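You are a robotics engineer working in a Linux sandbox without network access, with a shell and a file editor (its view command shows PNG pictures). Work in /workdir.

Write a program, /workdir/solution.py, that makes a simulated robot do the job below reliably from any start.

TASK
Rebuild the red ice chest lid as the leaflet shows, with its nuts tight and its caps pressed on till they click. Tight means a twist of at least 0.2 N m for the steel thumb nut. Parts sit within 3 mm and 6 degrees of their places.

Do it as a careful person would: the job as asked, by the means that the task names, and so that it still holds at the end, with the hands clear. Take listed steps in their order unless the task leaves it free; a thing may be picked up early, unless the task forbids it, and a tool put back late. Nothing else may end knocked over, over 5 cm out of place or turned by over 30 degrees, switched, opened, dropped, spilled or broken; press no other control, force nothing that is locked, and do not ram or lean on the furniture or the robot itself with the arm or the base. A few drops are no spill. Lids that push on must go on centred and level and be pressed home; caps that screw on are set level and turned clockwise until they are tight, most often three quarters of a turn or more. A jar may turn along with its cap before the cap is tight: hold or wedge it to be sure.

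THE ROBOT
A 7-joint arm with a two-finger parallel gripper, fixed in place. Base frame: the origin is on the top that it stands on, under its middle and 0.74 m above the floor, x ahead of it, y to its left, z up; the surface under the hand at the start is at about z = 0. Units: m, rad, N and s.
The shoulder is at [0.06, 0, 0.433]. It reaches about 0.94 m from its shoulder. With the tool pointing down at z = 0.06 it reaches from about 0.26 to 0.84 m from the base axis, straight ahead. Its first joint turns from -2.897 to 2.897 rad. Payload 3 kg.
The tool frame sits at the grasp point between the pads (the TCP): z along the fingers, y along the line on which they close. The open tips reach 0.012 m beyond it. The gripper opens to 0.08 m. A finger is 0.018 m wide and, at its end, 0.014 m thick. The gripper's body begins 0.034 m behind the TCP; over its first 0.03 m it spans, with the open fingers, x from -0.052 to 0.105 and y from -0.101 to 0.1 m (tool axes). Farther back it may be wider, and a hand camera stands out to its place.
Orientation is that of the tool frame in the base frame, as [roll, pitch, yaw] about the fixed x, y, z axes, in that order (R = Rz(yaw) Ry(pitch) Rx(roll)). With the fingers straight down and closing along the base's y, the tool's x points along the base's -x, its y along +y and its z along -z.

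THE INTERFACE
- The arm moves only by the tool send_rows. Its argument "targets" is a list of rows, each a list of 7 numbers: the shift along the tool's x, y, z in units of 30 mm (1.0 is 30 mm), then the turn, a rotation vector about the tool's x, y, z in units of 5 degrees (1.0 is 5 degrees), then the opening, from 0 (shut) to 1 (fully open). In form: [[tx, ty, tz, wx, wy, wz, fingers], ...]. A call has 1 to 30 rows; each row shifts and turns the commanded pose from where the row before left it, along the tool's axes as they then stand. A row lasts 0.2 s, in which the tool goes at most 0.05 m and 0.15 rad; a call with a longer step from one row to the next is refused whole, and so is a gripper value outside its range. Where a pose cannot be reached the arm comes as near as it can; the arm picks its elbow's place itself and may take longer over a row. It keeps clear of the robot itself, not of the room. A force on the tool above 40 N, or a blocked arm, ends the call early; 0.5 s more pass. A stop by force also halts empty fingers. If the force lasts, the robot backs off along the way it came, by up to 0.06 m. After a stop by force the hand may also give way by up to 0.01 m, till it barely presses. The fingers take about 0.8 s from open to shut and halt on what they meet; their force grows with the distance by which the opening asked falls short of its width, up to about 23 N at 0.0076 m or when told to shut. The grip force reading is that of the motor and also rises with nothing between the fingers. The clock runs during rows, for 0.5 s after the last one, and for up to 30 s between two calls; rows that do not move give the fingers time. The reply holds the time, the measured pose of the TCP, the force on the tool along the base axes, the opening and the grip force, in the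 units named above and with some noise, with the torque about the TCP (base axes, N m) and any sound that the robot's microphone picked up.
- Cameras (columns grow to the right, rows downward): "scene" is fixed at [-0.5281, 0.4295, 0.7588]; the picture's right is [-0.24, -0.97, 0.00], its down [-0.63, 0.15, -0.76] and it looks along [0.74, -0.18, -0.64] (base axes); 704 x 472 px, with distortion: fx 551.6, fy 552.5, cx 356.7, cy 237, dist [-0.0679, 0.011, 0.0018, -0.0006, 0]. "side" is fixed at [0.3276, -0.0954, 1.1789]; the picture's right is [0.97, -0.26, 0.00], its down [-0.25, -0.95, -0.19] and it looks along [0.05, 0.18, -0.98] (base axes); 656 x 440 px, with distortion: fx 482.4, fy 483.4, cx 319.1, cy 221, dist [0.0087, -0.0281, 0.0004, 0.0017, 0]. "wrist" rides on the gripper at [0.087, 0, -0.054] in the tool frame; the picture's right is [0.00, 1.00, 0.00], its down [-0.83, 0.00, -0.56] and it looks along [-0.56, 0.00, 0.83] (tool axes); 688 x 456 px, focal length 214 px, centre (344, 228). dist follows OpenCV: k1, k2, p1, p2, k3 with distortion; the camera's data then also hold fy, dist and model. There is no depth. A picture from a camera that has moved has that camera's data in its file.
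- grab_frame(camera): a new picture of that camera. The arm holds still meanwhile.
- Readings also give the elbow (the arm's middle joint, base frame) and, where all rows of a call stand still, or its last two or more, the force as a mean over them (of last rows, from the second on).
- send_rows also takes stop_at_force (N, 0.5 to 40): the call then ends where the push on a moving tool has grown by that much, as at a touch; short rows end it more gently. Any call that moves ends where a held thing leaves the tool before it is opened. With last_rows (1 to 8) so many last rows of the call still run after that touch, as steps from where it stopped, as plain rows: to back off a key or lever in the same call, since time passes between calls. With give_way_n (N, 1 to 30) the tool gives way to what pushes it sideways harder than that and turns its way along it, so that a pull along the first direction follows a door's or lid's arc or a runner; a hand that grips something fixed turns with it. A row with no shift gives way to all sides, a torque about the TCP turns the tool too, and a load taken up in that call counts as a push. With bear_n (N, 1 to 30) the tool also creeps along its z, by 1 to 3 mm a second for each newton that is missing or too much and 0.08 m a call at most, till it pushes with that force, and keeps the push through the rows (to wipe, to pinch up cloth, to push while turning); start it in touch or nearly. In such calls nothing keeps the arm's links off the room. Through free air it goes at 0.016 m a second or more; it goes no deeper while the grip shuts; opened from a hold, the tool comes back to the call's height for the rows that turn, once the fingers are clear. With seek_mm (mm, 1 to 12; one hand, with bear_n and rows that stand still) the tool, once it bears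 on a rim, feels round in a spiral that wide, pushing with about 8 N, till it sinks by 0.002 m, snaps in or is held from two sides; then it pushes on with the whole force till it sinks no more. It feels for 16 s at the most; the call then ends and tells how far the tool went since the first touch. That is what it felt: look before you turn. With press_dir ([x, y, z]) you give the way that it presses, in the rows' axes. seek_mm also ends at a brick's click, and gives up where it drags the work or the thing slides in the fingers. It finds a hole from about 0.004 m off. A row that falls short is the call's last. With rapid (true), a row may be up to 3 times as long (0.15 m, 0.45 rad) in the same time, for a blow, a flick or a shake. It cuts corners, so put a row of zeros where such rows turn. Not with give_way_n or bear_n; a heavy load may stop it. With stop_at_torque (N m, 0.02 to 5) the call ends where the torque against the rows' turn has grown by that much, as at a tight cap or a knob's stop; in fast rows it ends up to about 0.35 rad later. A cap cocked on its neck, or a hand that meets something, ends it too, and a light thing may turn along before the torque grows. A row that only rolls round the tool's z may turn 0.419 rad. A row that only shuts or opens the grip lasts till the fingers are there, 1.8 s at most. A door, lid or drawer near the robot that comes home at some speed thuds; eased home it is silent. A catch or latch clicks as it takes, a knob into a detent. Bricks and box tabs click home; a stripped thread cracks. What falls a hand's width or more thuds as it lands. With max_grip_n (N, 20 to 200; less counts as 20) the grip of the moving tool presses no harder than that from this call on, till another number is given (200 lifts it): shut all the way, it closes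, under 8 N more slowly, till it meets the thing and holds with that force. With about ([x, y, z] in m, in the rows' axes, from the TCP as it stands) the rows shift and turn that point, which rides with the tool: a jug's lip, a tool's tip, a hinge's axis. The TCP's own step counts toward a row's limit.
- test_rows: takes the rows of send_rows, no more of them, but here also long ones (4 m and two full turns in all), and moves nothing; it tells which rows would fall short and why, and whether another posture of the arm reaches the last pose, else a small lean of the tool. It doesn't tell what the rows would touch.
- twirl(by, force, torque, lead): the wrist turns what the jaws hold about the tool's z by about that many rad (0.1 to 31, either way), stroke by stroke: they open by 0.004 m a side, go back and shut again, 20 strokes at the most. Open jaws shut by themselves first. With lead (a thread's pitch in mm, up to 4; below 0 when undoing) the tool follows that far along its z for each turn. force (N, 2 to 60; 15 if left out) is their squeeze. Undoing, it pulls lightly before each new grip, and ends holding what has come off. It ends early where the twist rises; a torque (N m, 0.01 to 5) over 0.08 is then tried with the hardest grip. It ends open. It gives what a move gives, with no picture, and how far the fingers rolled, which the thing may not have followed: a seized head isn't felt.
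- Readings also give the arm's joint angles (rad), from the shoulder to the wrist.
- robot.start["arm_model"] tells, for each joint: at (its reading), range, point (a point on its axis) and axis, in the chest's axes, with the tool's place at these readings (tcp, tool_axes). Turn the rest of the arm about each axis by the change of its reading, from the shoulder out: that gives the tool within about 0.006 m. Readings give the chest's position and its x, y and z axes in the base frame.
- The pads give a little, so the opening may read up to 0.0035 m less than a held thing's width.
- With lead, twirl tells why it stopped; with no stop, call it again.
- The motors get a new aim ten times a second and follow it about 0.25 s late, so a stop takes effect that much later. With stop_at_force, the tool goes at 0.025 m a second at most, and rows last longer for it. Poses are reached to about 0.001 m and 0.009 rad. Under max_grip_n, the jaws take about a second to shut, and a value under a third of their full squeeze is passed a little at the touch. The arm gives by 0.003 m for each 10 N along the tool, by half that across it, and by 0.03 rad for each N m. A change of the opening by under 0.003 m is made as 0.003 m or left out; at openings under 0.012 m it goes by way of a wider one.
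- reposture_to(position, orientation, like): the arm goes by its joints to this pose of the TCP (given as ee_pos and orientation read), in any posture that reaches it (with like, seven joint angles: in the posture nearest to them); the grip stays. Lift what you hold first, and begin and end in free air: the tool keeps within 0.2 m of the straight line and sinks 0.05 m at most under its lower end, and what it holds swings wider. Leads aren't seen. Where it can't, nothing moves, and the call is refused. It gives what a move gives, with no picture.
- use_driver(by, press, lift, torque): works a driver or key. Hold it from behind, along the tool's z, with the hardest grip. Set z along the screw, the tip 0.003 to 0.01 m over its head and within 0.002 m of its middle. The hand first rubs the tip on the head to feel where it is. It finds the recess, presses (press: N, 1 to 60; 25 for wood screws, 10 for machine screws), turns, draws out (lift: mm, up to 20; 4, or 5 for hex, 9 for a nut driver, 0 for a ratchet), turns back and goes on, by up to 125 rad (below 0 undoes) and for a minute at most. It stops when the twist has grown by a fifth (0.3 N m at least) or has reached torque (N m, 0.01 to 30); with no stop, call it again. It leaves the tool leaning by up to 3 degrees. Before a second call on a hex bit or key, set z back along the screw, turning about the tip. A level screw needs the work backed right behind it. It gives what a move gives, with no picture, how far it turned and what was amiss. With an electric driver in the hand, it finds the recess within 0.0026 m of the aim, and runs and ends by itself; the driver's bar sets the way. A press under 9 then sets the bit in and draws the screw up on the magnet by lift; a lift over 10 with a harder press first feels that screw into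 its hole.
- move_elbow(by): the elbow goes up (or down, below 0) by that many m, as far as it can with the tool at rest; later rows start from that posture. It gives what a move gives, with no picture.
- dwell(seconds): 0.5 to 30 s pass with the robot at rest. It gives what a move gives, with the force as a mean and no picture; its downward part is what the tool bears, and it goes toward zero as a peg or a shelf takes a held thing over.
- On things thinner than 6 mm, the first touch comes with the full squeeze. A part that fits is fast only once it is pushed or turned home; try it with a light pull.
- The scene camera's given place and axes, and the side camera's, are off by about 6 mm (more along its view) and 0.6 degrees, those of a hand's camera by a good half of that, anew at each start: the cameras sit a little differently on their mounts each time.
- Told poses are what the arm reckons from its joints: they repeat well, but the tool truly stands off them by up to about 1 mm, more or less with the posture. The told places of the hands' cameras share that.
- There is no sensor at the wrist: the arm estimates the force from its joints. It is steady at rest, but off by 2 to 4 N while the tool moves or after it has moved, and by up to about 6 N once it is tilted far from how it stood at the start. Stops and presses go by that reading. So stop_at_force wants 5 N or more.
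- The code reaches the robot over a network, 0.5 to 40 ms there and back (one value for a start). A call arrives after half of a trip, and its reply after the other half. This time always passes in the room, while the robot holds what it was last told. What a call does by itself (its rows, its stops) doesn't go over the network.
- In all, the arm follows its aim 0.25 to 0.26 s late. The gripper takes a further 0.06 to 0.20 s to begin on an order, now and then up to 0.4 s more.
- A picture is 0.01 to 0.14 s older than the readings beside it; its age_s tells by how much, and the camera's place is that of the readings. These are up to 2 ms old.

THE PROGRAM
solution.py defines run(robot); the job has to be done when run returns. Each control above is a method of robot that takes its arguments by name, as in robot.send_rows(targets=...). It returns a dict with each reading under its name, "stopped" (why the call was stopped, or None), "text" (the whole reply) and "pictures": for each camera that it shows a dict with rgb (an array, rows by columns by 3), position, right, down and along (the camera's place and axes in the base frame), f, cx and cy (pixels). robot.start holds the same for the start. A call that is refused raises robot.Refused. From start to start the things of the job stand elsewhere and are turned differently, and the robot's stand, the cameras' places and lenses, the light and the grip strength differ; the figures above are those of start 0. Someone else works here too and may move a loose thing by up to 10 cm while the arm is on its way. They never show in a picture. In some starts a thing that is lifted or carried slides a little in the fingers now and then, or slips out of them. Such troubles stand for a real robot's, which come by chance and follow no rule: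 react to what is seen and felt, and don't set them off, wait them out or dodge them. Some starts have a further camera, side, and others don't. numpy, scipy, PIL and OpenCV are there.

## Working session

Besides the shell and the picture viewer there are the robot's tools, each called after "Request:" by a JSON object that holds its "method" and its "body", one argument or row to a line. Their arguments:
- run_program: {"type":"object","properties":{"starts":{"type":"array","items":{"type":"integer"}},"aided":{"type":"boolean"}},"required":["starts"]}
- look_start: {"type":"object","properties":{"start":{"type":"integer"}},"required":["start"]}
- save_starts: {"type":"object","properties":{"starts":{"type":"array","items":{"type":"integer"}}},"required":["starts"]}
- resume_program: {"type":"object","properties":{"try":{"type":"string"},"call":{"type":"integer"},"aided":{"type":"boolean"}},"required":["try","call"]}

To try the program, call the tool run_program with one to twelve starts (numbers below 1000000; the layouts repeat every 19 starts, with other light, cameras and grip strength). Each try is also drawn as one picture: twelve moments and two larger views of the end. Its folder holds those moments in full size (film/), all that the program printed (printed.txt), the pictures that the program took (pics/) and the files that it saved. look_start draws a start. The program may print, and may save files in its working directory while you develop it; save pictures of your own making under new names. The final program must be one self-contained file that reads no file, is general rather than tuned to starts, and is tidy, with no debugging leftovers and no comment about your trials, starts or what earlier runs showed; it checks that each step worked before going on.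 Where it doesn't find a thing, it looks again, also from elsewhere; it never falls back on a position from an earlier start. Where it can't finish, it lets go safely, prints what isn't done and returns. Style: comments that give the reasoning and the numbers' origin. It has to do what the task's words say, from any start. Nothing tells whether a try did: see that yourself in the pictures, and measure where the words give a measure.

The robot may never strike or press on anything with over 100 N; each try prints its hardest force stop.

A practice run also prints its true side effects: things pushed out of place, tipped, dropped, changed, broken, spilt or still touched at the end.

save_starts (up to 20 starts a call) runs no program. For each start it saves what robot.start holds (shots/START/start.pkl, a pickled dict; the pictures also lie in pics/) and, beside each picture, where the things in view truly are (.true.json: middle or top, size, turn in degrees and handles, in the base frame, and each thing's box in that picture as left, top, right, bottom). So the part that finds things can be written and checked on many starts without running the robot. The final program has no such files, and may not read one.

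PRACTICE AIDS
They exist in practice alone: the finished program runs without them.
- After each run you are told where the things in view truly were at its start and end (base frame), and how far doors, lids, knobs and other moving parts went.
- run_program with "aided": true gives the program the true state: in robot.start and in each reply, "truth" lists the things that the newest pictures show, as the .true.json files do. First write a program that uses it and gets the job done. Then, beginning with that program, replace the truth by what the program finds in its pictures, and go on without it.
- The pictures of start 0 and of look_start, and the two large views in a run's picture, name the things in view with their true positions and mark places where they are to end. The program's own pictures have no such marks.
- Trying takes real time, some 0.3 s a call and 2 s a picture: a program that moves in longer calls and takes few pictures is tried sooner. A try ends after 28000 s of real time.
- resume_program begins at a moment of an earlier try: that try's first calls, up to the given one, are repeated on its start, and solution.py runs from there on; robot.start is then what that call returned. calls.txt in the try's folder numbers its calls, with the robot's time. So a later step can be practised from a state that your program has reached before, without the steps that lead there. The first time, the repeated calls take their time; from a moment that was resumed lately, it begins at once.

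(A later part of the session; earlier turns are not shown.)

```bash
cd /workdir; cat dev/src/60_hands.py dev/src/70_job.py
```

```text
# ---------------------------------------------------------------------------
# Picking parts up and setting them down.
# ---------------------------------------------------------------------------

@dataclass(eq=False)
class Grip:
    pose: np.ndarray    # the tool in the part's frame
    axis: np.ndarray    # the normal of the gripped faces, in the part's frame
    width: float
    span: float         # the width that the open fingers have to straddle
    price: float        # 0 for the best; under 1 for upright ones
    style: tuple        # the same for grips that differ only by a turn about a round part


def grip_at(x, y, tips, yaw, width, price, tilt=0, roll=0):
    """A grip whose lowest fingertip corner is `tips` above the part's underside (mm and degrees)."""
    attitude = turn(z=yaw * DEG) @ DOWN @ turn(y=tilt * DEG) @ turn(x=roll * DEG)
    span = (width + 30 * abs(np.sin(roll * DEG))) * MM
    lowest = carry(attitude, lattice((-FINGER, FINGER), (-span / 2 - 0.02, span / 2 + 0.02), (TIP,)))[:, 2].min()
    price += (1 + abs(tilt) / 40 + abs(roll) / 12) * bool(tilt or roll)
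    return Grip(shift(x * MM, y * MM, tips * MM - lowest) @ attitude, turn(z=yaw * DEG)[:3, 1], width * MM, span, price,
                (tips, tilt, roll))


def grips_for(kind):
    """Upright grips first. Leaning ones reach beside the stand, the leaflet or at full stretch."""
    tilts, across, along = (0, 15, -15, 30, 43), (90, -90), (0, 180)
    if "foam" in kind:
        # 12 mm of the block between the pads, which is as much as will stand proud of the deck.
        reach = 20 if kind == "long foam" else 10
        grips = [grip_at(0, y, 17, yaw, 41, abs(y) / 60, tilt)
                 for y, yaw, tilt in product((0, -reach, reach), across, tilts)]
        grips += [grip_at(0, y, 2, yaw, 41, abs(y) / 60, tilt, roll)
                  for y, yaw, tilt, roll in product((0, -reach, reach), across, (0, 25), (-15, 15, -25, 25))]
        if kind == "short foam":
            grips += [grip_at(0, 0, 17, yaw, 64, 0.3, tilt) for yaw, tilt in product(along, tilts)]
        return grips
    if kind in ("hinge", "latch"):
        # By the ends of the row of holes, so that a push on the stud cannot tip the plate.
        length, side = (50, 1) if kind == "hinge" else (52, -1)
        grips = [grip_at(0, side * y, 1.5, yaw, length, y / 12, tilt) for y, yaw, tilt in product((1, 9), across, tilts)]
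        crosswise = ((0, 3.5, 33), (-18, 9, 44), (18, 9, 44)) if kind == "hinge" else ((0, -11, 48),)
        return grips + [grip_at(x, y, 1.5, yaw, width, 1.5, tilt)
                        for (x, y, width), yaw, tilt in product(crosswise, along, tilts)]
    if kind == "liner":
        return [grip_at(x, 0, 16.5, yaw, 17.4, abs(x) / 30, tilt) for x, yaw, tilt in product((0, -15, 15), along, tilts)]
    # At 9 mm the fingertips stay above the latch's hook beside a nut, and the liner's back beside a cap.
    return [grip_at(0, 0, 9, yaw, 24 if kind == "nut" else 17.5, 0, tilt) for yaw, tilt in product(range(0, 360, 15), tilts)]


def in_hand(part_pose, tool, grip):
    """The part's pose in the tool frame once the pads have centred it and lie flat on it."""
    pose = inverse(tool) @ part_pose
    middle, axis = carry(pose, [grip.pose[:3, 3]])[0], pose[:3, :3] @ grip.axis
    swing = np.cross(axis, (0, np.sign(axis[1]), 0))
    swing = unit(swing) * np.arcsin(np.linalg.norm(swing))
    return shift(middle[0], 0, middle[2]) @ turn(*swing) @ shift(*-middle) @ pose


def part_edges(kind, screens=()):
    """For EdgeFit: the edges of a part that show in a view."""
    def edges(view, pose):
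        rows = SHAPES[kind].edges(carry(inverse(pose), [view.eye])[0])
        return rows[view.shows(carry(pose, rows[:, 0]), screens)]
    return edges


def fit_part(views, kind, pose, doubt, screens=()):
    """Fit a part that lies flat within `doubt` of a pose."""
    swing = min(10 * DEG, doubt / SHAPES[kind].radius) if PERIOD[kind] else 0
    return EdgeFit(views, part_edges(kind, STAND + list(screens)), pose, (doubt, doubt, 0, 0, 0, swing))


class Hands:
    """Takes and leaves parts, and knows what is held."""

    HOVER = 0.075   # this far back from a grip, the part is in the middle of the hand's picture
    TOUCH = 6       # N; the force reading wanders by up to 4 N while the arm moves

    def __init__(self, arm, bench, eyes):
        self.arm, self.bench, self.eyes = arm, bench, eyes
        self.held = None     # a Part whose pose is in the tool frame
        self.grip = None

    def hold(self, part):
        self.held, self.arm.load = part, NOTHING
        if part is not None:
            box = part.box()
            axes = [np.linspace(-half, half, 2 + int(half / 0.008)) for half in box.half - 3 * MM]
            centres = carry(box.frame, lattice(*axes))
            self.arm.load = np.c_[centres, np.full(len(centres), 4 * MM)]

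    def feels(self, kind, grip):
        """Whether the shut fingers have the part: hard ones stop them, foam pushes back with 2 N."""
        if "foam" in kind:
            return self.arm.reading["gripper_force"] > 0.8 and self.arm.opening < grip.width + 2 * MM
        return abs(self.arm.opening + 1 * MM - grip.width) < 4 * MM

    def carefully(self, stopped):
        if stopped or not self.feels(self.held.kind, self.grip):
            raise Trouble(f"a move with the {self.held.kind} went wrong: {stopped or 'it left the fingers'}")

    # -- picking --

    def plan_pick(self, part, grips):
        """The cheapest way to one of the grips as (cost, grip, opening, hover pose, posture), or None."""
        boxes, best = self.bench.obstacles(but=part), None
        for level_of_price in sorted({int(grip.price) for grip in grips}):
            for room, penalty in ((14 * MM, 0), (6 * MM, 0.5)):
                for span in {grip.span for grip in grips if int(grip.price) == level_of_price}:
                    some = [grip for grip in grips if int(grip.price) == level_of_price and grip.span == span]
                    opening = min(WIDE, span + room)
                    ways = [[part.pose @ grip.pose @ shift(z=-back) for back in (self.HOVER, 0.03, 0)] for grip in some]
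                    postures, costs = self.arm.postures(ways, opening, boxes)
                    gaps = self.arm.hand_gap(np.array(ways)[:, -1], opening, boxes, table=False)
                    costs += penalty + np.array([grip.price for grip in some]) + 100 * np.maximum(0, 0.008 - gaps)
                    k = costs.argmin()
                    if np.isfinite(costs[k]) and (best is None or costs[k] < best[0]):
                        best = (costs[k], some[k], opening, ways[k][0], postures[k])
                if best:
                    return best
        return None

    def inspect(self, part, view):
        """Measure a part in a close view, and try the kinds that it may have been taken for."""
        rivals = next(group for group in RIVALS if part.kind in group)
        ways = (0, np.pi) if PERIOD[part.kind] > np.pi else (0,)
        middle = part.box().frame
        fits = {(kind, way): fit_part([view], kind, middle @ turn(z=way) @ inverse(SHAPES[kind].box(np.eye(4)).frame)
                                      @ shift(z=SHAPES[kind].height / 2 - SHAPES[part.kind].height / 2), 6 * MM)
                for kind, way in product(rivals, ways)}
        (kind, _), fit = max(fits.items(), key=lambda item: item[1].support)
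        note("inspect", part.kind, {k: (round(f.support, 2), f.count) for k, f in fits.items()}, (fit.pose[:3, 3] - part.pose[:3, 3]) / MM)
        if fit.support < 0.45 or fit.count < 15:
            self.bench.discard(part)
            raise Missing(f"the {part.kind} is not where it was seen", part.pose)
        part.kind, part.pose, part.merit = kind, fit.pose, 1.0

    def pick(self, part, plan):
        """Look once more from above the part, take it and lift it. Gives whether it was as planned."""
        arm, (_, grip, opening, hover, posture) = self.arm, plan
        arm.set_fingers(opening)
        arm.travel(hover, posture)
        kind, pose = part.kind, part.pose
        self.inspect(part, self.eyes.snap())
        goal = part.pose @ grip.pose
        if (part.kind != kind or differ(part.pose, pose) > 0.04
                or arm.hand_gap(goal[None], opening, self.bench.obstacles(but=part))[0] < -1.5 * MM):
            return False
        stopped = arm.move(goal @ shift(z=-0.025)) or arm.move(goal, stop_at_force=self.TOUCH)
        if stopped and np.linalg.norm(arm.pose[:3, 3] - goal[:3, 3]) > 2 * MM:
            raise Missing(f"the fingers met something on the way down to the {kind}", part.pose)
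        # Hard parts get the full grip; foam is only pinched, so that it keeps its shape.
        arm.set_fingers(grip.width - 5 * MM if "foam" in kind else 0)
        if not self.feels(kind, grip):
            width = arm.opening
            arm.set_fingers(opening)
            raise Missing(f"the fingers closed to {width / MM:.0f} mm on the {kind}", part.pose)
        self.bench.loose.remove(part)
        self.grip = grip
        self.hold(Part(kind, in_hand(part.pose, arm.pose, grip)))
        self.eyes.snap() #DEV
        self.carefully(arm.move(shift(z=4 * MM) @ arm.aim, shift(z=4 * MM) @ arm.aim @ shift(z=-0.05)))
        return True

    # -- setting down --

    def plan_place(self, places, held_pose, opening, height):
        """The cheapest of several poses for the held part as (cost, pose, hover pose, posture), or None."""
        ways = [[shift(z=up) @ place @ inverse(held_pose) for up in (height, 0)] for place in places]
        postures, costs = self.arm.postures(ways, opening, self.bench.obstacles())
        k = costs.argmin()
        return (costs[k], places[k], ways[k][0], postures[k]) if np.isfinite(costs[k]) else None

    def let_go(self, room=6 * MM, rise=0.05):
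        """Open a little and draw back along the fingers."""
        self.arm.set_fingers(self.grip.width + room)
        self.hold(None)
        self.arm.move(self.arm.aim @ shift(z=-rise))

    def put_aside(self):
        """Set the held part down on the nearest free spot where an upright hand has room for it."""
        arm, bench, kind = self.arm, self.bench, self.held.kind
        radius = SHAPES[kind].radius
        spots = self.eyes.table_points(0.03) * (1, 1, 0)
        room = np.min([box.distance(spots + (0, 0, 0.01)) for box in bench.obstacles()], 0)
        cramped = np.min([box.distance(spots + (0, 0, 0.08)) for box in bench.furniture() + STAND], 0)
        reach = np.linalg.norm(spots[:, :2] - AXIS, axis=1)
        price = (np.linalg.norm(spots[:, :2] - arm.pose[:2, 3], axis=1) + 10 * np.maximum(0, radius + 0.03 - room)
                 + 10 * np.maximum(0, 0.125 - cramped) + 10 * np.maximum(0, np.abs(reach - 0.48) - 0.18))
        upright = [grip for grip in grips_for(kind) if grip.price < 1]
        for k in [k for k in np.argsort(price) if room[k] > radius + 0.008 and bench.is_bare(spots[k], radius)][:12]:
            places = [level(*spots[k, :2], yaw) for yaw in np.arange(0, 360, 30) * DEG]
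            plan = self.plan_place(places, self.held.pose, self.grip.width + 8 * MM, 0.05)
            if plan and self.plan_pick(Part(kind, plan[1]), upright):
                _, place, hover, posture = plan
                arm.travel(hover, posture)
                arm.move(shift(z=-1 * MM) @ place @ inverse(self.held.pose), stop_at_force=self.TOUCH)
                self.carefully(None)
                bench.loose.append(Part(kind, place, 1.0))
                return self.let_go(8 * MM)
        raise Trouble(f"no free spot for the {kind}")


# ---------------------------------------------------------------------------
# The leaflet's steps.
# ---------------------------------------------------------------------------

PLATE_TOP = DECK + 8 * MM    # of a hinge leaf or the latch catch on the deck
FLANGE_TOP = DECK + 4 * MM   # of the liner's ends
PITCH = 1 * MM               # of the studs' thread
THREAD = 5.7 * MM            # a nut that rests on its stud has this far to go

# The leaflet's order, with each part's seat in the shell's frame.
STEPS = ([Part("long foam" if length > 0.08 else "short foam", shift(x, 0, POCKET_FLOOR)) for x, length in POCKETS]
         + [Part(kind, shift(*stud, DECK)) for kind, stud in zip(("hinge", "hinge", "latch"), STUDS)]
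         + [Part("nut", shift(*stud, PLATE_TOP)) for stud in STUDS]
         + [Part("liner", shift(z=DECK))]
         + [Part("cap", shift(*post, FLANGE_TOP)) for post in POSTS])
# Foam and caps are let go this far above their seats, and then pressed home with the fingertips.
SHORT_OF_SEAT = {"long foam": 3.5 * MM, "short foam": 3.5 * MM, "cap": 3 * MM}


class Job:
    def __init__(self, robot):
        self.bench = Bench()
        self.arm = Arm(robot, self.bench.obstacles)
        self.eyes = Eyes(self.arm, self.bench)
        self.hands = Hands(self.arm, self.bench, self.eyes)

    def look_round(self):
        self.eyes.find_shell()
        self.eyes.survey(self.eyes.views)

    # -- planning --

    def places(self, seat):
        """The poses in which a part may be let go at its seat."""
        pose = self.bench.shell @ seat.pose @ shift(z=SHORT_OF_SEAT.get(seat.kind, 0))
        return [pose @ turn(z=yaw) for yaw in np.arange(0, 2 * np.pi - 0.01, PERIOD[seat.kind] or 15 * DEG)]

    def plan_mount(self, seat, held_pose, grip):
        return self.hands.plan_place(self.places(seat), held_pose, grip.width + 5 * MM, 0.05)

    def fitting(self, seat, grips):
        """Those grips from which the seat can be reached. Only an upright hand can turn a nut."""
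        known = {}
        for grip in grips:
            key = grip if PERIOD[seat.kind] else grip.style
            if key not in known:
                known[key] = (seat.kind != "nut" or grip.price < 1) and self.plan_mount(seat, inverse(grip.pose), grip)
        return [grip for grip in grips if known[grip if PERIOD[seat.kind] else grip.style]]

    def candidates(self, kind):
        """The likeliest parts of a kind; failing those, unchecked ones that may have been taken amiss."""
        bench, rivals = self.bench, next(group for group in RIVALS if kind in group)
        parts = sorted([part for part in bench.loose if part.kind == kind], key=lambda part: -part.merit)
        parts = parts[:NEEDED[kind] - sum(part.kind == kind for part in bench.mounted)]
        return parts or [part for part in bench.loose if part.kind in rivals and part.merit < 1]

    # -- fetching --

    def fetch(self, seat):
        """Get a part for the seat into the hand, in a grip from which it can be mounted."""
        hands, fitting = self.hands, self.fitting(seat, grips_for(seat.kind))
        for _ in range(8):
            parts = self.candidates(seat.kind)
            if not parts:
                raise Missing(f"no {seat.kind} is known")
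            plans = [(plan, part) for part in parts if part.kind == seat.kind and (plan := hands.plan_pick(part, fitting))]
            plans = plans or [(plan, part) for part in parts if (plan := hands.plan_pick(part, grips_for(part.kind)))]
            if not plans:
                raise Trouble(f"no {seat.kind} can be reached")
            plan, part = min(plans, key=lambda item: item[0][0])
            if part.kind != seat.kind:
                self.arm.travel(*plan[3:])
                hands.inspect(part, self.eyes.snap())
            elif hands.pick(part, plan):
                if plan[1] in fitting:
                    return
                hands.put_aside()
        raise Trouble(f"the {seat.kind} could not be taken")

    # -- mounting --

    def follow_shell(self, view):
        """The shell has a millimetre of play, so it is measured anew in each close view."""
        bench = self.bench
        fit = EdgeFit([view], bench.shell_edges, bench.shell, (1.5 * MM, 1.5 * MM, 0.5 * MM, 0, 0, 0.7 * DEG), bright=True)
        note("shell", round(fit.support, 2), fit.count, fit.change * fit.spread / MM, fit.doubt / MM)
        if fit.support > 0.7 and fit.count > 20:
            bench.shell = shift(z=-fit.pose[2, 3]) @ fit.pose

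    def line_up(self, seat):
        """Bring the held part over its seat. Gives the tool's pose in which it is to be let go."""
        arm, bench, hands = self.arm, self.bench, self.hands
        plan = self.plan_mount(seat, hands.held.pose, hands.grip)
        if plan is None:
            raise Trouble(f"the {seat.kind}'s seat is out of reach")
        _, place, hover, posture = plan
        place = inverse(bench.shell) @ place
        arm.travel(hover, posture)
        hands.carefully(None)
        self.follow_shell(self.eyes.snap([carry(hands.held.pose, solid.corners) for solid in SHAPES[seat.kind].solids]))
        return bench.shell @ place @ inverse(hands.held.pose)

    def lower(self, goal, first_touch, beyond=1.5 * MM):
        """Go down from just above the height of the first touch; gives how far above `goal` it ends."""
        arm = self.arm
        self.hands.carefully(arm.move(shift(z=first_touch + 4 * MM) @ goal, step=0.015))
        arm.move(shift(z=-beyond) @ goal, step=0.003, stop_at_force=Hands.TOUCH)
        self.hands.carefully(None)
        note("down", (arm.pose[:3, 3] - goal[:3, 3]) / MM, Rotation.from_matrix((inverse(goal) @ arm.pose)[:3, :3]).as_rotvec() / DEG)
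        return arm.pose[2, 3] - goal[2, 3]

    def feel_home(self, goal, force):
        """Feel round in a spiral until the part sinks; gives how far above `goal` it ends."""
        arm = self.arm
        arm.call("send_rows", targets=[[0] * 6 + [arm.fingers / WIDE]] * 5, bear_n=force, seek_mm=3,
                 press_dir=(-arm.pose[2, :3]).tolist())
        arm.aim = arm.pose
        self.hands.carefully(None)
        note("felt", (arm.pose[:3, 3] - goal[:3, 3]) / MM)
        return arm.pose[2, 3] - goal[2, 3]

    def press(self, top, force, beyond, opening=0.0):
        """Press on a point with the fingertips; gives how far above it they end."""
        arm = self.arm
        lowest = np.array([-FINGER * np.clip(arm.aim[2, 0] / 0.1, -1, 1), 0, TIP])
        goal = shift(*(top - carry(arm.aim, [lowest])[0])) @ arm.aim
        arm.set_fingers(opening)
        arm.move(shift(z=8 * MM) @ goal)
        arm.move(shift(z=-beyond) @ goal, step=0.002, stop_at_force=force)
        note("pressed", (arm.pose[:3, 3] - goal[:3, 3]) / MM)
        return arm.pose[2, 3] - goal[2, 3]

    def turning_room(self, goal, opening):
        """How far the hand can roll back and forth round a nut, 290 degrees in all at most."""
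        arm, step, ends = self.arm, 10 * DEG, []
        for way in (-1, 1):
            angles = way * step * np.arange(1, 31)
            poses = np.array([goal @ turn(z=angle) for angle in angles])
            count = np.argmin(np.append(arm.hand_gap(poses, opening, self.bench.obstacles()) > 0, False))
            low, high = 0, count + 1   # the robot knows best where its joints and its body stop it
            while high - low > 1:
                middle = count if high > count else (low + high) // 2
                low, high = (middle, high) if arm.can_roll(way * (middle + 0.5) * step) else (low, middle)
            ends.append(way * low * step)
        excess = max(0, ends[1] - ends[0] - 290 * DEG)
        return ends[0] + excess / 2, ends[1] - excess / 2

    def screw_down(self, goal):
        """Turn the nut stroke by stroke until the twist at the wrist shows that it is tight."""
        arm, hands = self.arm, self.hands
        opening, start = hands.grip.width + 8 * MM, arm.aim
        hands.hold(None)
        arm.set_fingers(opening)
        back, forth = self.turning_room(goal, opening)
        note("room", back / DEG, forth / DEG)
        if forth - back < 25 * DEG:
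            raise Trouble("the hand has no room to turn the nut")
        angle, turns = 0.0, 0.0

        def roll_to(target, sink=0.0, **options):
            nonlocal angle
            stopped = arm.roll(target - angle, sink, **options)
            if stopped:   # rows turn one way only, so the angle lies between the two ends
                low = min(angle, target) - 0.3
                target = low + (heading(inverse(start) @ arm.aim) - low) % (2 * np.pi)
            angle = target
            return stopped

        for least in (THREAD / PITCH + 1, THREAD / PITCH + 2.5, THREAD / PITCH + 4):
            for _ in range(100):
                arm.set_fingers(opening)
                roll_to(back, arm.aim[2, 3] - goal[2, 3] - max(THREAD - turns * PITCH, 1 * MM))
                arm.set_fingers(0)
                if abs(arm.opening - hands.grip.width) > 4 * MM:
                    raise Missing("the nut came off its stud", goal)
                before = angle
                stopped = roll_to(forth, stop_at_torque=0.3)
                turns += (angle - before) / (2 * np.pi)
                if turns > least or (stopped and turns > least - 1.7):
                    break
            arm.set_fingers(opening)
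            roll_to((back + forth) / 2)
            arm.call("twirl", by=0.4, force=25, torque=0.21, lead=PITCH / MM)
            arm.aim, arm.fingers = arm.pose, arm.opening
            angle += wrap(heading(inverse(start) @ arm.aim) - angle)
            note("turns", turns)
            if arm.heard("rose to the torque"):
                return
        say("a nut did not show its twist")

    def install(self, seat):
        arm, hands = self.arm, self.hands
        goal = self.line_up(seat)
        top = carry(self.bench.shell @ seat.pose, [(0, 0, SHAPES[seat.kind].height)])[0]
        if "foam" in seat.kind:
            self.lower(goal, 14.5 * MM, 0)
            hands.let_go(4 * MM, 0.02)
            self.press(top, Hands.TOUCH, 2 * MM, 0.02)
        elif seat.kind == "nut":
            if self.lower(goal, 9 * MM) > THREAD + 1.5 * MM:
                self.feel_home(goal, 8)
            self.screw_down(goal)
        elif seat.kind == "cap":
            if self.lower(goal, 6 * MM, 0) > 2 * MM:
                self.feel_home(goal, 8)
            hands.let_go(5 * MM, 0.02)
            self.press(top, 25, 10 * MM)
        else:
            if self.lower(goal, 17 * MM) > 1.5 * MM and self.feel_home(goal, 10) > 8 * MM:
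                raise Trouble(f"the {seat.kind} did not go onto its pins")
            hands.let_go(rise=0.02)
        arm.move(shift(z=0.02) @ arm.aim, shift(z=0.02) @ arm.aim @ shift(z=-0.035))
        self.bench.mounted.append(seat)
        view = self.eyes.snap()
        self.follow_shell(view)
        pose = self.bench.shell @ seat.pose
        fit = fit_part([view], seat.kind, pose, 3 * MM)
        note("verify", seat.kind, round(fit.support, 2), fit.count, (inverse(pose) @ fit.pose)[:2, 3] / MM, heading(inverse(pose) @ fit.pose) / DEG)

    def recover(self, trouble):
        """Get the hand free and empty, and look for whatever has gone astray."""
        arm, hands, lost = self.arm, self.hands, getattr(trouble, "place", None)
        if hands.held and not hands.feels(hands.held.kind, hands.grip):
            lost = arm.pose @ hands.held.pose
            hands.hold(None)
        if arm.pose[2, 3] < 0.1:
            arm.move(arm.aim @ shift(z=-0.05))
        if hands.held:
            hands.put_aside()
        elif lost is not None:
            arm.set_fingers(WIDE)
            self.eyes.search(lost[:3, 3])
        elif isinstance(trouble, Missing):
            arm.set_fingers(WIDE)
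            self.eyes.survey([])

    def mount(self, seat):
        trouble = None
        for _ in range(8):
            try:
                if trouble:
                    self.recover(trouble)
                self.fetch(seat)
                return self.install(seat)
            except Trouble as caught:
                trouble = caught
                say(f"{trouble}; trying again")
        raise trouble
```

```bash
cd /workdir; cat dev/tail_log.py dev/tail_run.py dev/lg.sh dev/pp.py dev/data.py dev/t_pick.py dev/t_lay.py; ls runs | tail -50
```

```text
class Logged:
    """Development only."""
    PLAIN = ("t", "ee_pos", "orientation", "force", "mean force", "ft_torque", "opening", "gripper_force", "joint angles", "elbow", "chest position", "chest axes", "joints allow a turn about the tool's z of")
    def __init__(self, robot):
        self.r = robot; self.start = robot.start; self.Refused = robot.Refused; self.n = 0
        self.f = open("log.txt", "w"); self.pics = []; self.last = robot.start; self.truth = robot.start.get("truth")
        global say, LOG, note
        np.set_printoptions(suppress=True, precision=2, linewidth=200)
        note = lambda *w: self.note('#', *w)
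        LOG = self
        def say(*w):
            print(*w); self.note("## ", *w)
    def note(self, *w):
        print(*w, file=self.f, flush=True)
    def __getattr__(self, name):
        def call(**k):
            self.n += 1
            short = {a: (np.round(np.sum(b, 0)[:6] * [30, 30, 30, 5, 5, 5], 1).tolist() + [round(b[-1][6] * 80, 1), len(b)] if a == "targets" else np.round(b, 3).tolist() if isinstance(b, (list, float)) else b) for a, b in k.items() if a not in ("like", "orientation")}
            try:
                r = getattr(self.r, name)(**k)
            except self.Refused as e:
                self.note(self.n, name, k if name == "reposture_to" else short, "REFUSED", e); raise
            if name == "grab_frame":
                self.truth = r.get("truth"); self.note(self.n, name, "pic", len(self.pics))
                self.pics.append(dict(n=self.n, truth=self.truth, reading={a: self.last[a] for a in ("ee_pos", "orientation", "opening")}, held=(lambda h: h and (h.kind, h.pose))(self.__dict__.get("job") and self.job.hands.held), shell=self.__dict__.get("job") and self.job.bench.shell))
            elif "ee_pos" in r:
                self.last = r
                extra = " | ".join(l for l in r["text"].split("\n") if l and l.split(":")[0] not in self.PLAIN)
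                self.note(self.n, f"t{r['t']:.0f}", name, *short.values(), "->", r["ee_pos"], "F", r.get("mean force", r["force"]), "T", r["ft_torque"], "op", r["opening"], r["gripper_force"], *(["q", np.round(r["joint angles"], 2).tolist()] if name == "reposture_to" else []), "<<" + extra + ">>" if extra else "")
            else:
                self.note(self.n, name, *short.values(), r["text"][:200])
            job = self.__dict__.get("job")
            if job and job.hands.held and r.get("truth") and "ee_pos" in r:
                held = job.hands.held
                T = shift(*r["ee_pos"]); T[:3, :3] = Rotation.from_euler("xyz", r["orientation"]).as_matrix()
                c = (T @ held.box().frame)[:3, 3]
                ts = [t for t in r["truth"] if held.kind.split()[0] in t["name"]]
                if ts:
                    t = min(ts, key=lambda t: np.linalg.norm(t["centre"] - c))
                    self.note("   inhand", (T[:3, :3].T @ (t["centre"] - c) / MM).round(1), "yaw", round(wrap(t["yaw"] * DEG - heading(T @ held.pose), np.pi) / DEG, 1), "tilt", t["tilt"])
            return r
        return call
def run(robot):
    import pickle, time, traceback
    robot = Logged(robot); job = Job(robot); robot.job = job
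    def dump(name):
        pickle.dump(dict(pics=robot.pics, mount=job.eyes.mount, shell=job.bench.shell, deck=job.eyes.deck_colour, lens=job.eyes.lens.pose), open(name, "wb"))
    try:
        job.look_round()
        for seat in STEPS:
            note("=====", seat.kind, round(time.process_time()))
            job.mount(seat)
            for t in robot.truth or []:
                c = carry(inverse(job.bench.shell @ seat.pose), [t["centre"]])[0]
                if np.linalg.norm(c) < 0.03 and seat.kind.split()[0] in t["name"]: note("TRUTH", t["name"], c / MM, t["yaw"], t["tilt"], t["foot_top_z"])
        say("ALL DONE")
    except Trouble as e:
        say("GAVE UP", e)
    finally:
        dump("state.pkl")
#!/bin/bash
# lg.sh run from to : shows calls from..to of a log
python3 - "$@" <<'P'
import sys,re
run,a,b=sys.argv[1],int(sys.argv[2]),int(sys.argv[3]); n=0
for l in open(f'/workdir/runs/{run}/log.txt'):
    m=re.match(r'(\d+) ',l)
    if m: n=int(m.group(1))
    if a<=n<=b:
        l=re.sub(r'-?\d+\.\d{5,}(e-\d+)?', lambda m: '%.3f'%float(m.group()), l.rstrip())
        l=l.replace("the commanded pose now lies on the row's line, as far along as the tool got","").replace("the force on the tool changed by as much as was asked","FORCE").replace("the commanded pose is now the measured one","").replace("send_rows","rows").replace("reposture_to","repo").replace(", ",",")
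        print(l[:260])
P
import sys,glob
from mont import mont
out,cols,scale=sys.argv[1],int(sys.argv[2]),float(sys.argv[3]); fs=[]
for a in sys.argv[4:]:
    if '_' in a: F=sorted(glob.glob(f'/workdir/runs/{a}/pics/*_wrist.png'),key=lambda f:int(f.split('/')[-1].split('_')[0]))[1:]
    else: fs.append(F[int(a)])
mont(fs,out,cols,scale)
import sys,pickle,glob,time; sys.path.insert(0,'/workdir/dev')
from sol import *
from cam import save,load
np.set_printoptions(suppress=True,precision=2,linewidth=170)
KIND={'long foam block':'long foam','short foam block':'short foam','lid liner':'liner','hinge leaf':'hinge','latch catch':'latch','steel thumb nut':'nut','press cap':'cap'}
def survey(run):
    d=pickle.load(open(run+'/survey.pkl','rb')); V=[]; T={}
    for p,tr,op,pose in d['log']:
        lens=Camera(p); lens.pose=d['lens']; V.append(View(p,d['mount'],past_hand(lens,op),0))
        for t in tr or []: T[(t['name'],tuple(np.round(t['centre'],2)))]=t
    d['views']=V; d['truth']=list(T.values())
    b=Bench(); b.settle(d['shell'],V,np.log(d['deck'][0]/d['deck'][1])); d['bench']=b
    return d
def tool_pose(r):
    T=shift(*r['ee_pos']); T[:3,:3]=Rotation.from_euler('xyz',r['orientation']).as_matrix(); return T
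class Run:
    def __init__(s,name):
        s.dir='/workdir/runs/'+name; s.name=name; s.d=pickle.load(open(s.dir+'/state.pkl','rb')); s.pics=s.d['pics']
        s.files=sorted(glob.glob(s.dir+'/pics/*_wrist.png'),key=lambda f:int(f.split('/')[-1].split('_')[0]))[1:]
        s.mount=s.d['mount']; s.deck=s.d['deck']
    def view(s,k,held=()):
        p=load(s.files[k]); lens=Camera(p); lens.pose=s.d['lens']
        return View(p,s.mount,past_hand(lens,s.pics[k]['reading']['opening'],held),0)
    def tool(s,k): return tool_pose(s.pics[k]['reading'])
    def truth(s,k): return [t for t in s.pics[k]['truth'] or [] if t['name'] in KIND]
def true_pose(t):
    kind=KIND[t['name']]; b=SHAPES[kind].box(np.eye(4))
    return shift(*t['centre'][:2],t['foot_top_z'][0])@turn(z=t['yaw']*DEG)@shift(-b.frame[0,3],-b.frame[1,3],0)
from t_lay import *
class R:
    class Refused(Exception): pass
def world(n):
    r=R(); r.start=pickle.load(open(f'/workdir/shots/{n}/start.pkl','rb')); pose=LAY[n]
    job=Job(r); b=job.bench; b.frame=b.nest=b.shell=level(pose[0],pose[1],pose[2]*DEG); b.bounds=[0.62,-0.375,0.43]; b.leaflet=b.frame@shift(y=0.237)
    b.loose=[Part(KIND[t['name']],true_pose(t),1) for t in things(n) if t['name'] in KIND]
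    b.wood=np.ones((len(b.LINE),)*2,bool)
    return job
if __name__=='__main__':
  for n in map(int,sys.argv[1:]):
    job=world(n); out=[]
    for kind in NEEDED:
        while True:
            parts=[p for p in job.bench.loose if p.kind==kind]
            if not parts: break
            plans=[(pl,p) for p in parts if (pl:=job.hands.plan_pick(p,grips_for(kind)))]
            if not plans:
                for p in parts: out.append(f"!!{kind}@{p.pose[:2,3].round(3)} r={np.linalg.norm(p.pose[:2,3]-AXIS):.2f}"); job.bench.loose.remove(p)
                break
            pl,p=min(plans,key=lambda i:i[0][0]); job.bench.loose.remove(p)
            if pl[1].price>=1 or abs(pl[4][2])>1 or abs(pl[4][4])>1.7: out.append(f"{kind} r={np.linalg.norm(p.pose[:2,3]-AXIS):.2f} {pl[1].style} q3={pl[4][2]:.1f} q4={pl[4][3]:.1f} q5={pl[4][4]:.1f} q6={pl[4][5]:.1f}")
    print(n,*out,sep='\n     ',flush=True)
from data import *
import json
LAY={0:(0.21,0.26,0),1:(0.39,-0.26,180),2:(0.438,-0.071,-45),8:(0.403,-0.035,-45),10:(0.26,-0.31,-90),18:(0.26,-0.26,-90),3:(0.01,0.26,0),5:(0.19,0.177,-45),6:(0.26,0.09,-90),7:(0.26,-0.01,-90)}
for a,bs in {0:(9,12,16),1:(4,),2:(11,13,14,15),10:(17,)}.items():
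    for b in bs: LAY[b]=LAY[a]
def things(n):
    T={}
    for f in glob.glob(f'/workdir/shots/{n}/pics/*.true.json'):
        d=json.load(open(f))
        for t in (d if isinstance(d,list) else d['things']): T[(t['name'],tuple(t['centre']))]=t
    return list(T.values())
if __name__=='__main__':
    ims=[]
    for n in range(19):
        S=level(*LAY[n][:2],LAY[n][2]*DEG); im=np.full((330,440,3),255,np.uint8)
        def px(P): 
            q=carry(inverse(S),P); return np.c_[(q[:,0]+0.47)*400,(0.45-q[:,1])*400].astype(np.int32)
        def poly(box,c,t=1): cv2.polylines(im,[cv2.convexHull(px(box.corners()))],True,c,t)
        poly(PLATE,(0,0,0),2); poly(Box(SHELL_SIZE*(-1,-1,0),SHELL_SIZE,S),(0,0,200),2); poly(Box((-0.39,-0.375,0),(0.62,0.43,0),S),(150,150,150))
        for r in (0.2,0.77): cv2.circle(im,tuple(px([(0.06,0,0)])[0].tolist()),int(r*400),(0,160,0))
        names=[]
        for t in things(n):
            s=np.array(t['size'])/2; c={'long foam block':(255,120,0),'short foam block':(255,200,0),'steel thumb nut':(0,150,255),'press cap':(200,0,200)}.get(t['name'],(60,60,60))
            if t['name'] not in KIND and t['name'] not in('lid shell','lid leaflet'): names.append((t['name'],carry(inverse(S),[t['centre']])[0,:2].round(2).tolist())); c=(0,0,255)
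            poly(Box(-s,s,level(*t['centre'][:2],t['yaw']*DEG)),c,2 if t['name'] in KIND else 1)
        print(n,sum(t['name'] in KIND for t in things(n)),names)
        cv2.putText(im,str(n),(5,25),0,0.9,(0,0,0),2); ims.append(im)
    ims.append(ims[0]*0+255)
    cv2.imwrite('/tmp/lay.png',np.vstack([np.hstack(ims[i:i+4]) for i in range(0,20,4)]))
002_start17
003_start17
004_start17
005_start17
006_start7
007_start1
008_start17
008_start3
009_start3
010_start19
010_start20
010_start21
010_start22
010_start24
010_start25
010_start26
010_start27
011_start17
012_start17
013_start17
014_start17
015_start17
016_start29
017_start29
017_start38
017_start39
017_start40
017_start42
017_start46
017_start49
017_start56
018_start46
019_start46
```

```bash
cd /workdir; python3 dev/t_lay.py; cat starts.txt | head -30; for r in 017_start29 017_start38 017_start39 017_start40 017_start42 017_start46 017_start49 017_start56; do echo == $r; tail -n 12 runs/$r/printed.txt | cut -c1-200; done
```

```text
0 15 []
1 15 []
2 15 []
3 15 []
4 15 []
5 15 []
6 15 []
7 15 []
8 15 []
9 15 []
10 15 []
11 15 []
12 15 []
13 15 []
14 15 []
15 15 []
16 15 []
17 15 []
18 15 []
0 [0.1343, 0.4667, 0.2535] [3.14, 0.0, -3.14] [1.401, 0.086, 0.012, 2.492, -0.002, 0.562, 1.412] ['scene', 'wrist', 'side'] [((472, 704, 3), 551.6, [-0.53, 0.43, 0.76]), ((456, 688, 3), 213.8, [0.05, 0.47, 0.31]), ((440, 656, 3), 482.4, [0.33, -0.1, 1.18])] [-0.0, 0.0, 0.4331]
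     long foam block [0.357, 0.441, 0.015] [0.041, 0.09, 0.03] 79.0 0
     short foam block [0.08, 0.428, 0.015] [0.041, 0.064, 0.03] 89.0 0
     short foam block [0.541, 0.406, 0.015] [0.041, 0.064, 0.03] -114.0 0
     long foam block [0.184, 0.431, 0.015] [0.041, 0.09, 0.03] 80.0 0
     lid liner [-0.087, 0.325, 0.016] [0.282, 0.105, 0.032] 77.0 0
     hinge leaf [0.406, 0.232, 0.006] [0.05, 0.044, 0.012] 51.0 0
     hinge leaf [0.615, 0.242, 0.006] [0.05, 0.044, 0.012] -177.0 0
     latch catch [0.648, 0.434, 0.008] [0.052, 0.048, 0.015] 145.0 0
     steel thumb nut [0.475, 0.162, 0.009] [0.025, 0.025, 0.018] -116.0 0
     steel thumb nut [0.362, -0.013, 0.009] [0.025, 0.025, 0.018] 170.0 0
     steel thumb nut [0.321, 0.13, 0.009] [0.025, 0.025, 0.018] 109.0 0
     press cap [0.59, 0.133, 0.009] [0.018, 0.018, 0.017] -41.0 0
     press cap [0.488, 0.491, 0.009] [0.018, 0.018, 0.017] -64.0 0
     press cap [0.479, 0.336, 0.009] [0.018, 0.018, 0.017] 142.0 0
     press cap [0.222, 0.059, 0.009] [0.018, 0.018, 0.017] -100.0 0
     lid leaflet [0.195, 0.589, 0.133] [0.42, 0.193, 0.265] 0.0 0
1 [0.3646, -0.2786, 0.3178] [3.141, 0.0, 3.14] [-0.74, -0.225, -0.002, 2.648, 0.0, 0.721, -0.738] ['scene', 'wrist', 'side'] [((472, 704, 3), 515.3, [0.96, 0.3, 0.63]), ((456, 688, 3), 213.8, [0.28, -0.28, 0.37]), ((440, 656, 3), 449.5, [0.14, -0.39, 1.08])] [-0.0001, 0.0001, 0.433]
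     long foam block [0.297, -0.432, 0.015] [0.041, 0.09, 0.03] 104.0 0
     short foam block [0.562, -0.426, 0.015] [0.041, 0.064, 0.03] 52.0 0
     short foam block [0.089, -0.339, 0.015] [0.041, 0.064, 0.03] 168.0 0
     long foam block [0.44, -0.455, 0.015] [0.041, 0.09, 0.03] -100.0 0
     lid liner [0.665, -0.207, 0.016] [0.282, 0.105, 0.032] -82.0 0
     hinge leaf [0.168, -0.351, 0.006] [0.05, 0.044, 0.012] -118.0 0
     hinge leaf [0.202, -0.432, 0.006] [0.05, 0.044, 0.012] -23.0 0
     latch catch [0.123, -0.461, 0.008] [0.052, 0.048, 0.015] 94.0 0
     steel thumb nut [0.024, -0.517, 0.009] [0.025, 0.025, 0.018] -73.0 0
     steel thumb nut [0.153, -0.176, 0.009] [0.025, 0.025, 0.018] 125.0 0
     steel thumb nut [0.172, -0.065, 0.009] [0.025, 0.025, 0.018] 107.0 0
     press cap [0.239, -0.001, 0.009] [0.018, 0.018, 0.017] -6.0 0
== 017_start29
the fingers closed to 36 mm on the long foam; trying again
no long foam can be reached; trying again
no long foam can be reached; trying again
no long foam can be reached; trying again
no long foam can be reached; trying again
no long foam can be reached; trying again
no long foam can be reached; trying again
no long foam can be reached; trying again
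GAVE UP no long foam can be reached
== 017_start38
reposture_to was refused: it found no way there; nothing moved; trying again
reposture_to was refused: it found no way there; nothing moved; trying again
reposture_to was refused: it found no way there; nothing moved; trying again
reposture_to was refused: it found no way there; nothing moved; trying again
reposture_to was refused: it found no way there; nothing moved; trying again
reposture_to was refused: it found no way there; nothing moved; trying again
the hand has no room to turn the nut; trying again
the nut is not where it was seen; trying again
no nut is known; trying again
no nut is known; trying again
no nut is known; trying again
GAVE UP no nut is known
== 017_start39
the fingers closed to 35 mm on the short foam; trying again
reposture_to was refused: it found no way there; nothing moved; trying again
reposture_to was refused: it found no way there; nothing moved; trying again
reposture_to was refused: it found no way there; nothing moved; trying again
reposture_to was refused: it found no way there; nothing moved; trying again
reposture_to was refused: it found no way there; nothing moved; trying again
reposture_to was refused: it found no way there; nothing moved; trying again
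reposture_to was refused: it found no way there; nothing moved; trying again
reposture_to was refused: it found no way there; nothing moved; trying again
GAVE UP reposture_to was refused: it found no way there; nothing moved
== 017_start40
no long foam is known; trying again
no hinge can be reached; trying again
no hinge can be reached; trying again
no hinge can be reached; trying again
no hinge can be reached; trying again
no hinge can be reached; trying again
no hinge can be reached; trying again
no hinge can be reached; trying again
no hinge can be reached; trying again
GAVE UP no hinge can be reached
== 017_start42
no long foam is known; trying again
no long foam is known; trying again
a move with the latch went wrong: it left the fingers; trying again
the liner did not go onto its pins; trying again
the arm was stopped on its way: the held thing left the tool; the commanded pose is now the measured one; trying again
the liner is not where it was seen; trying again
the liner is not where it was seen; trying again
the liner is not where it was seen; trying again
the liner is not where it was seen; trying again
the liner is not where it was seen; trying again
the liner is not where it was seen; trying again
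GAVE UP the liner is not where it was seen
== 017_start46
no long foam is known; trying again
no long foam is known; trying again
a move with the short foam went wrong: it left the fingers; trying again
a nut did not show its twist
reposture_to was refused: it found no way there; nothing moved; trying again
reposture_to was refused: it found no way there; nothing moved; trying again
reposture_to was refused: it found no way there; nothing moved; trying again
reposture_to was refused: it found no way there; nothing moved; trying again
reposture_to was refused: it found no way there; nothing moved; trying again
ALL DONE
== 017_start49
no long foam is known; trying again
a move with the long foam went wrong: it left the fingers; trying again
a move with the long foam went wrong: it left the fingers; trying again
a move with the long foam went wrong: it left the fingers; trying again
a move with the long foam went wrong: it left the fingers; trying again
no long foam is known; trying again
no long foam is known; trying again
no long foam is known; trying again
no long foam is known; trying again
no long foam is known; trying again
no long foam is known; trying again
GAVE UP no long foam is known
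== 017_start56
the arm was stopped on its way: the held thing left the tool; the commanded pose is now the measured one; trying again
a move with the short foam went wrong: stopped in row 4: the held thing left the tool; the commanded pose is now the measured one; trying again
no short foam is known; trying again
no short foam is known; trying again
no short foam is known; trying again
no short foam is known; trying again
no short foam is known; trying again
the long foam is not where it was seen; trying again
the fingers met something on the way down to the short foam; trying again
the long foam is not where it was seen; trying again
GAVE UP the long foam is not where it was seen
```

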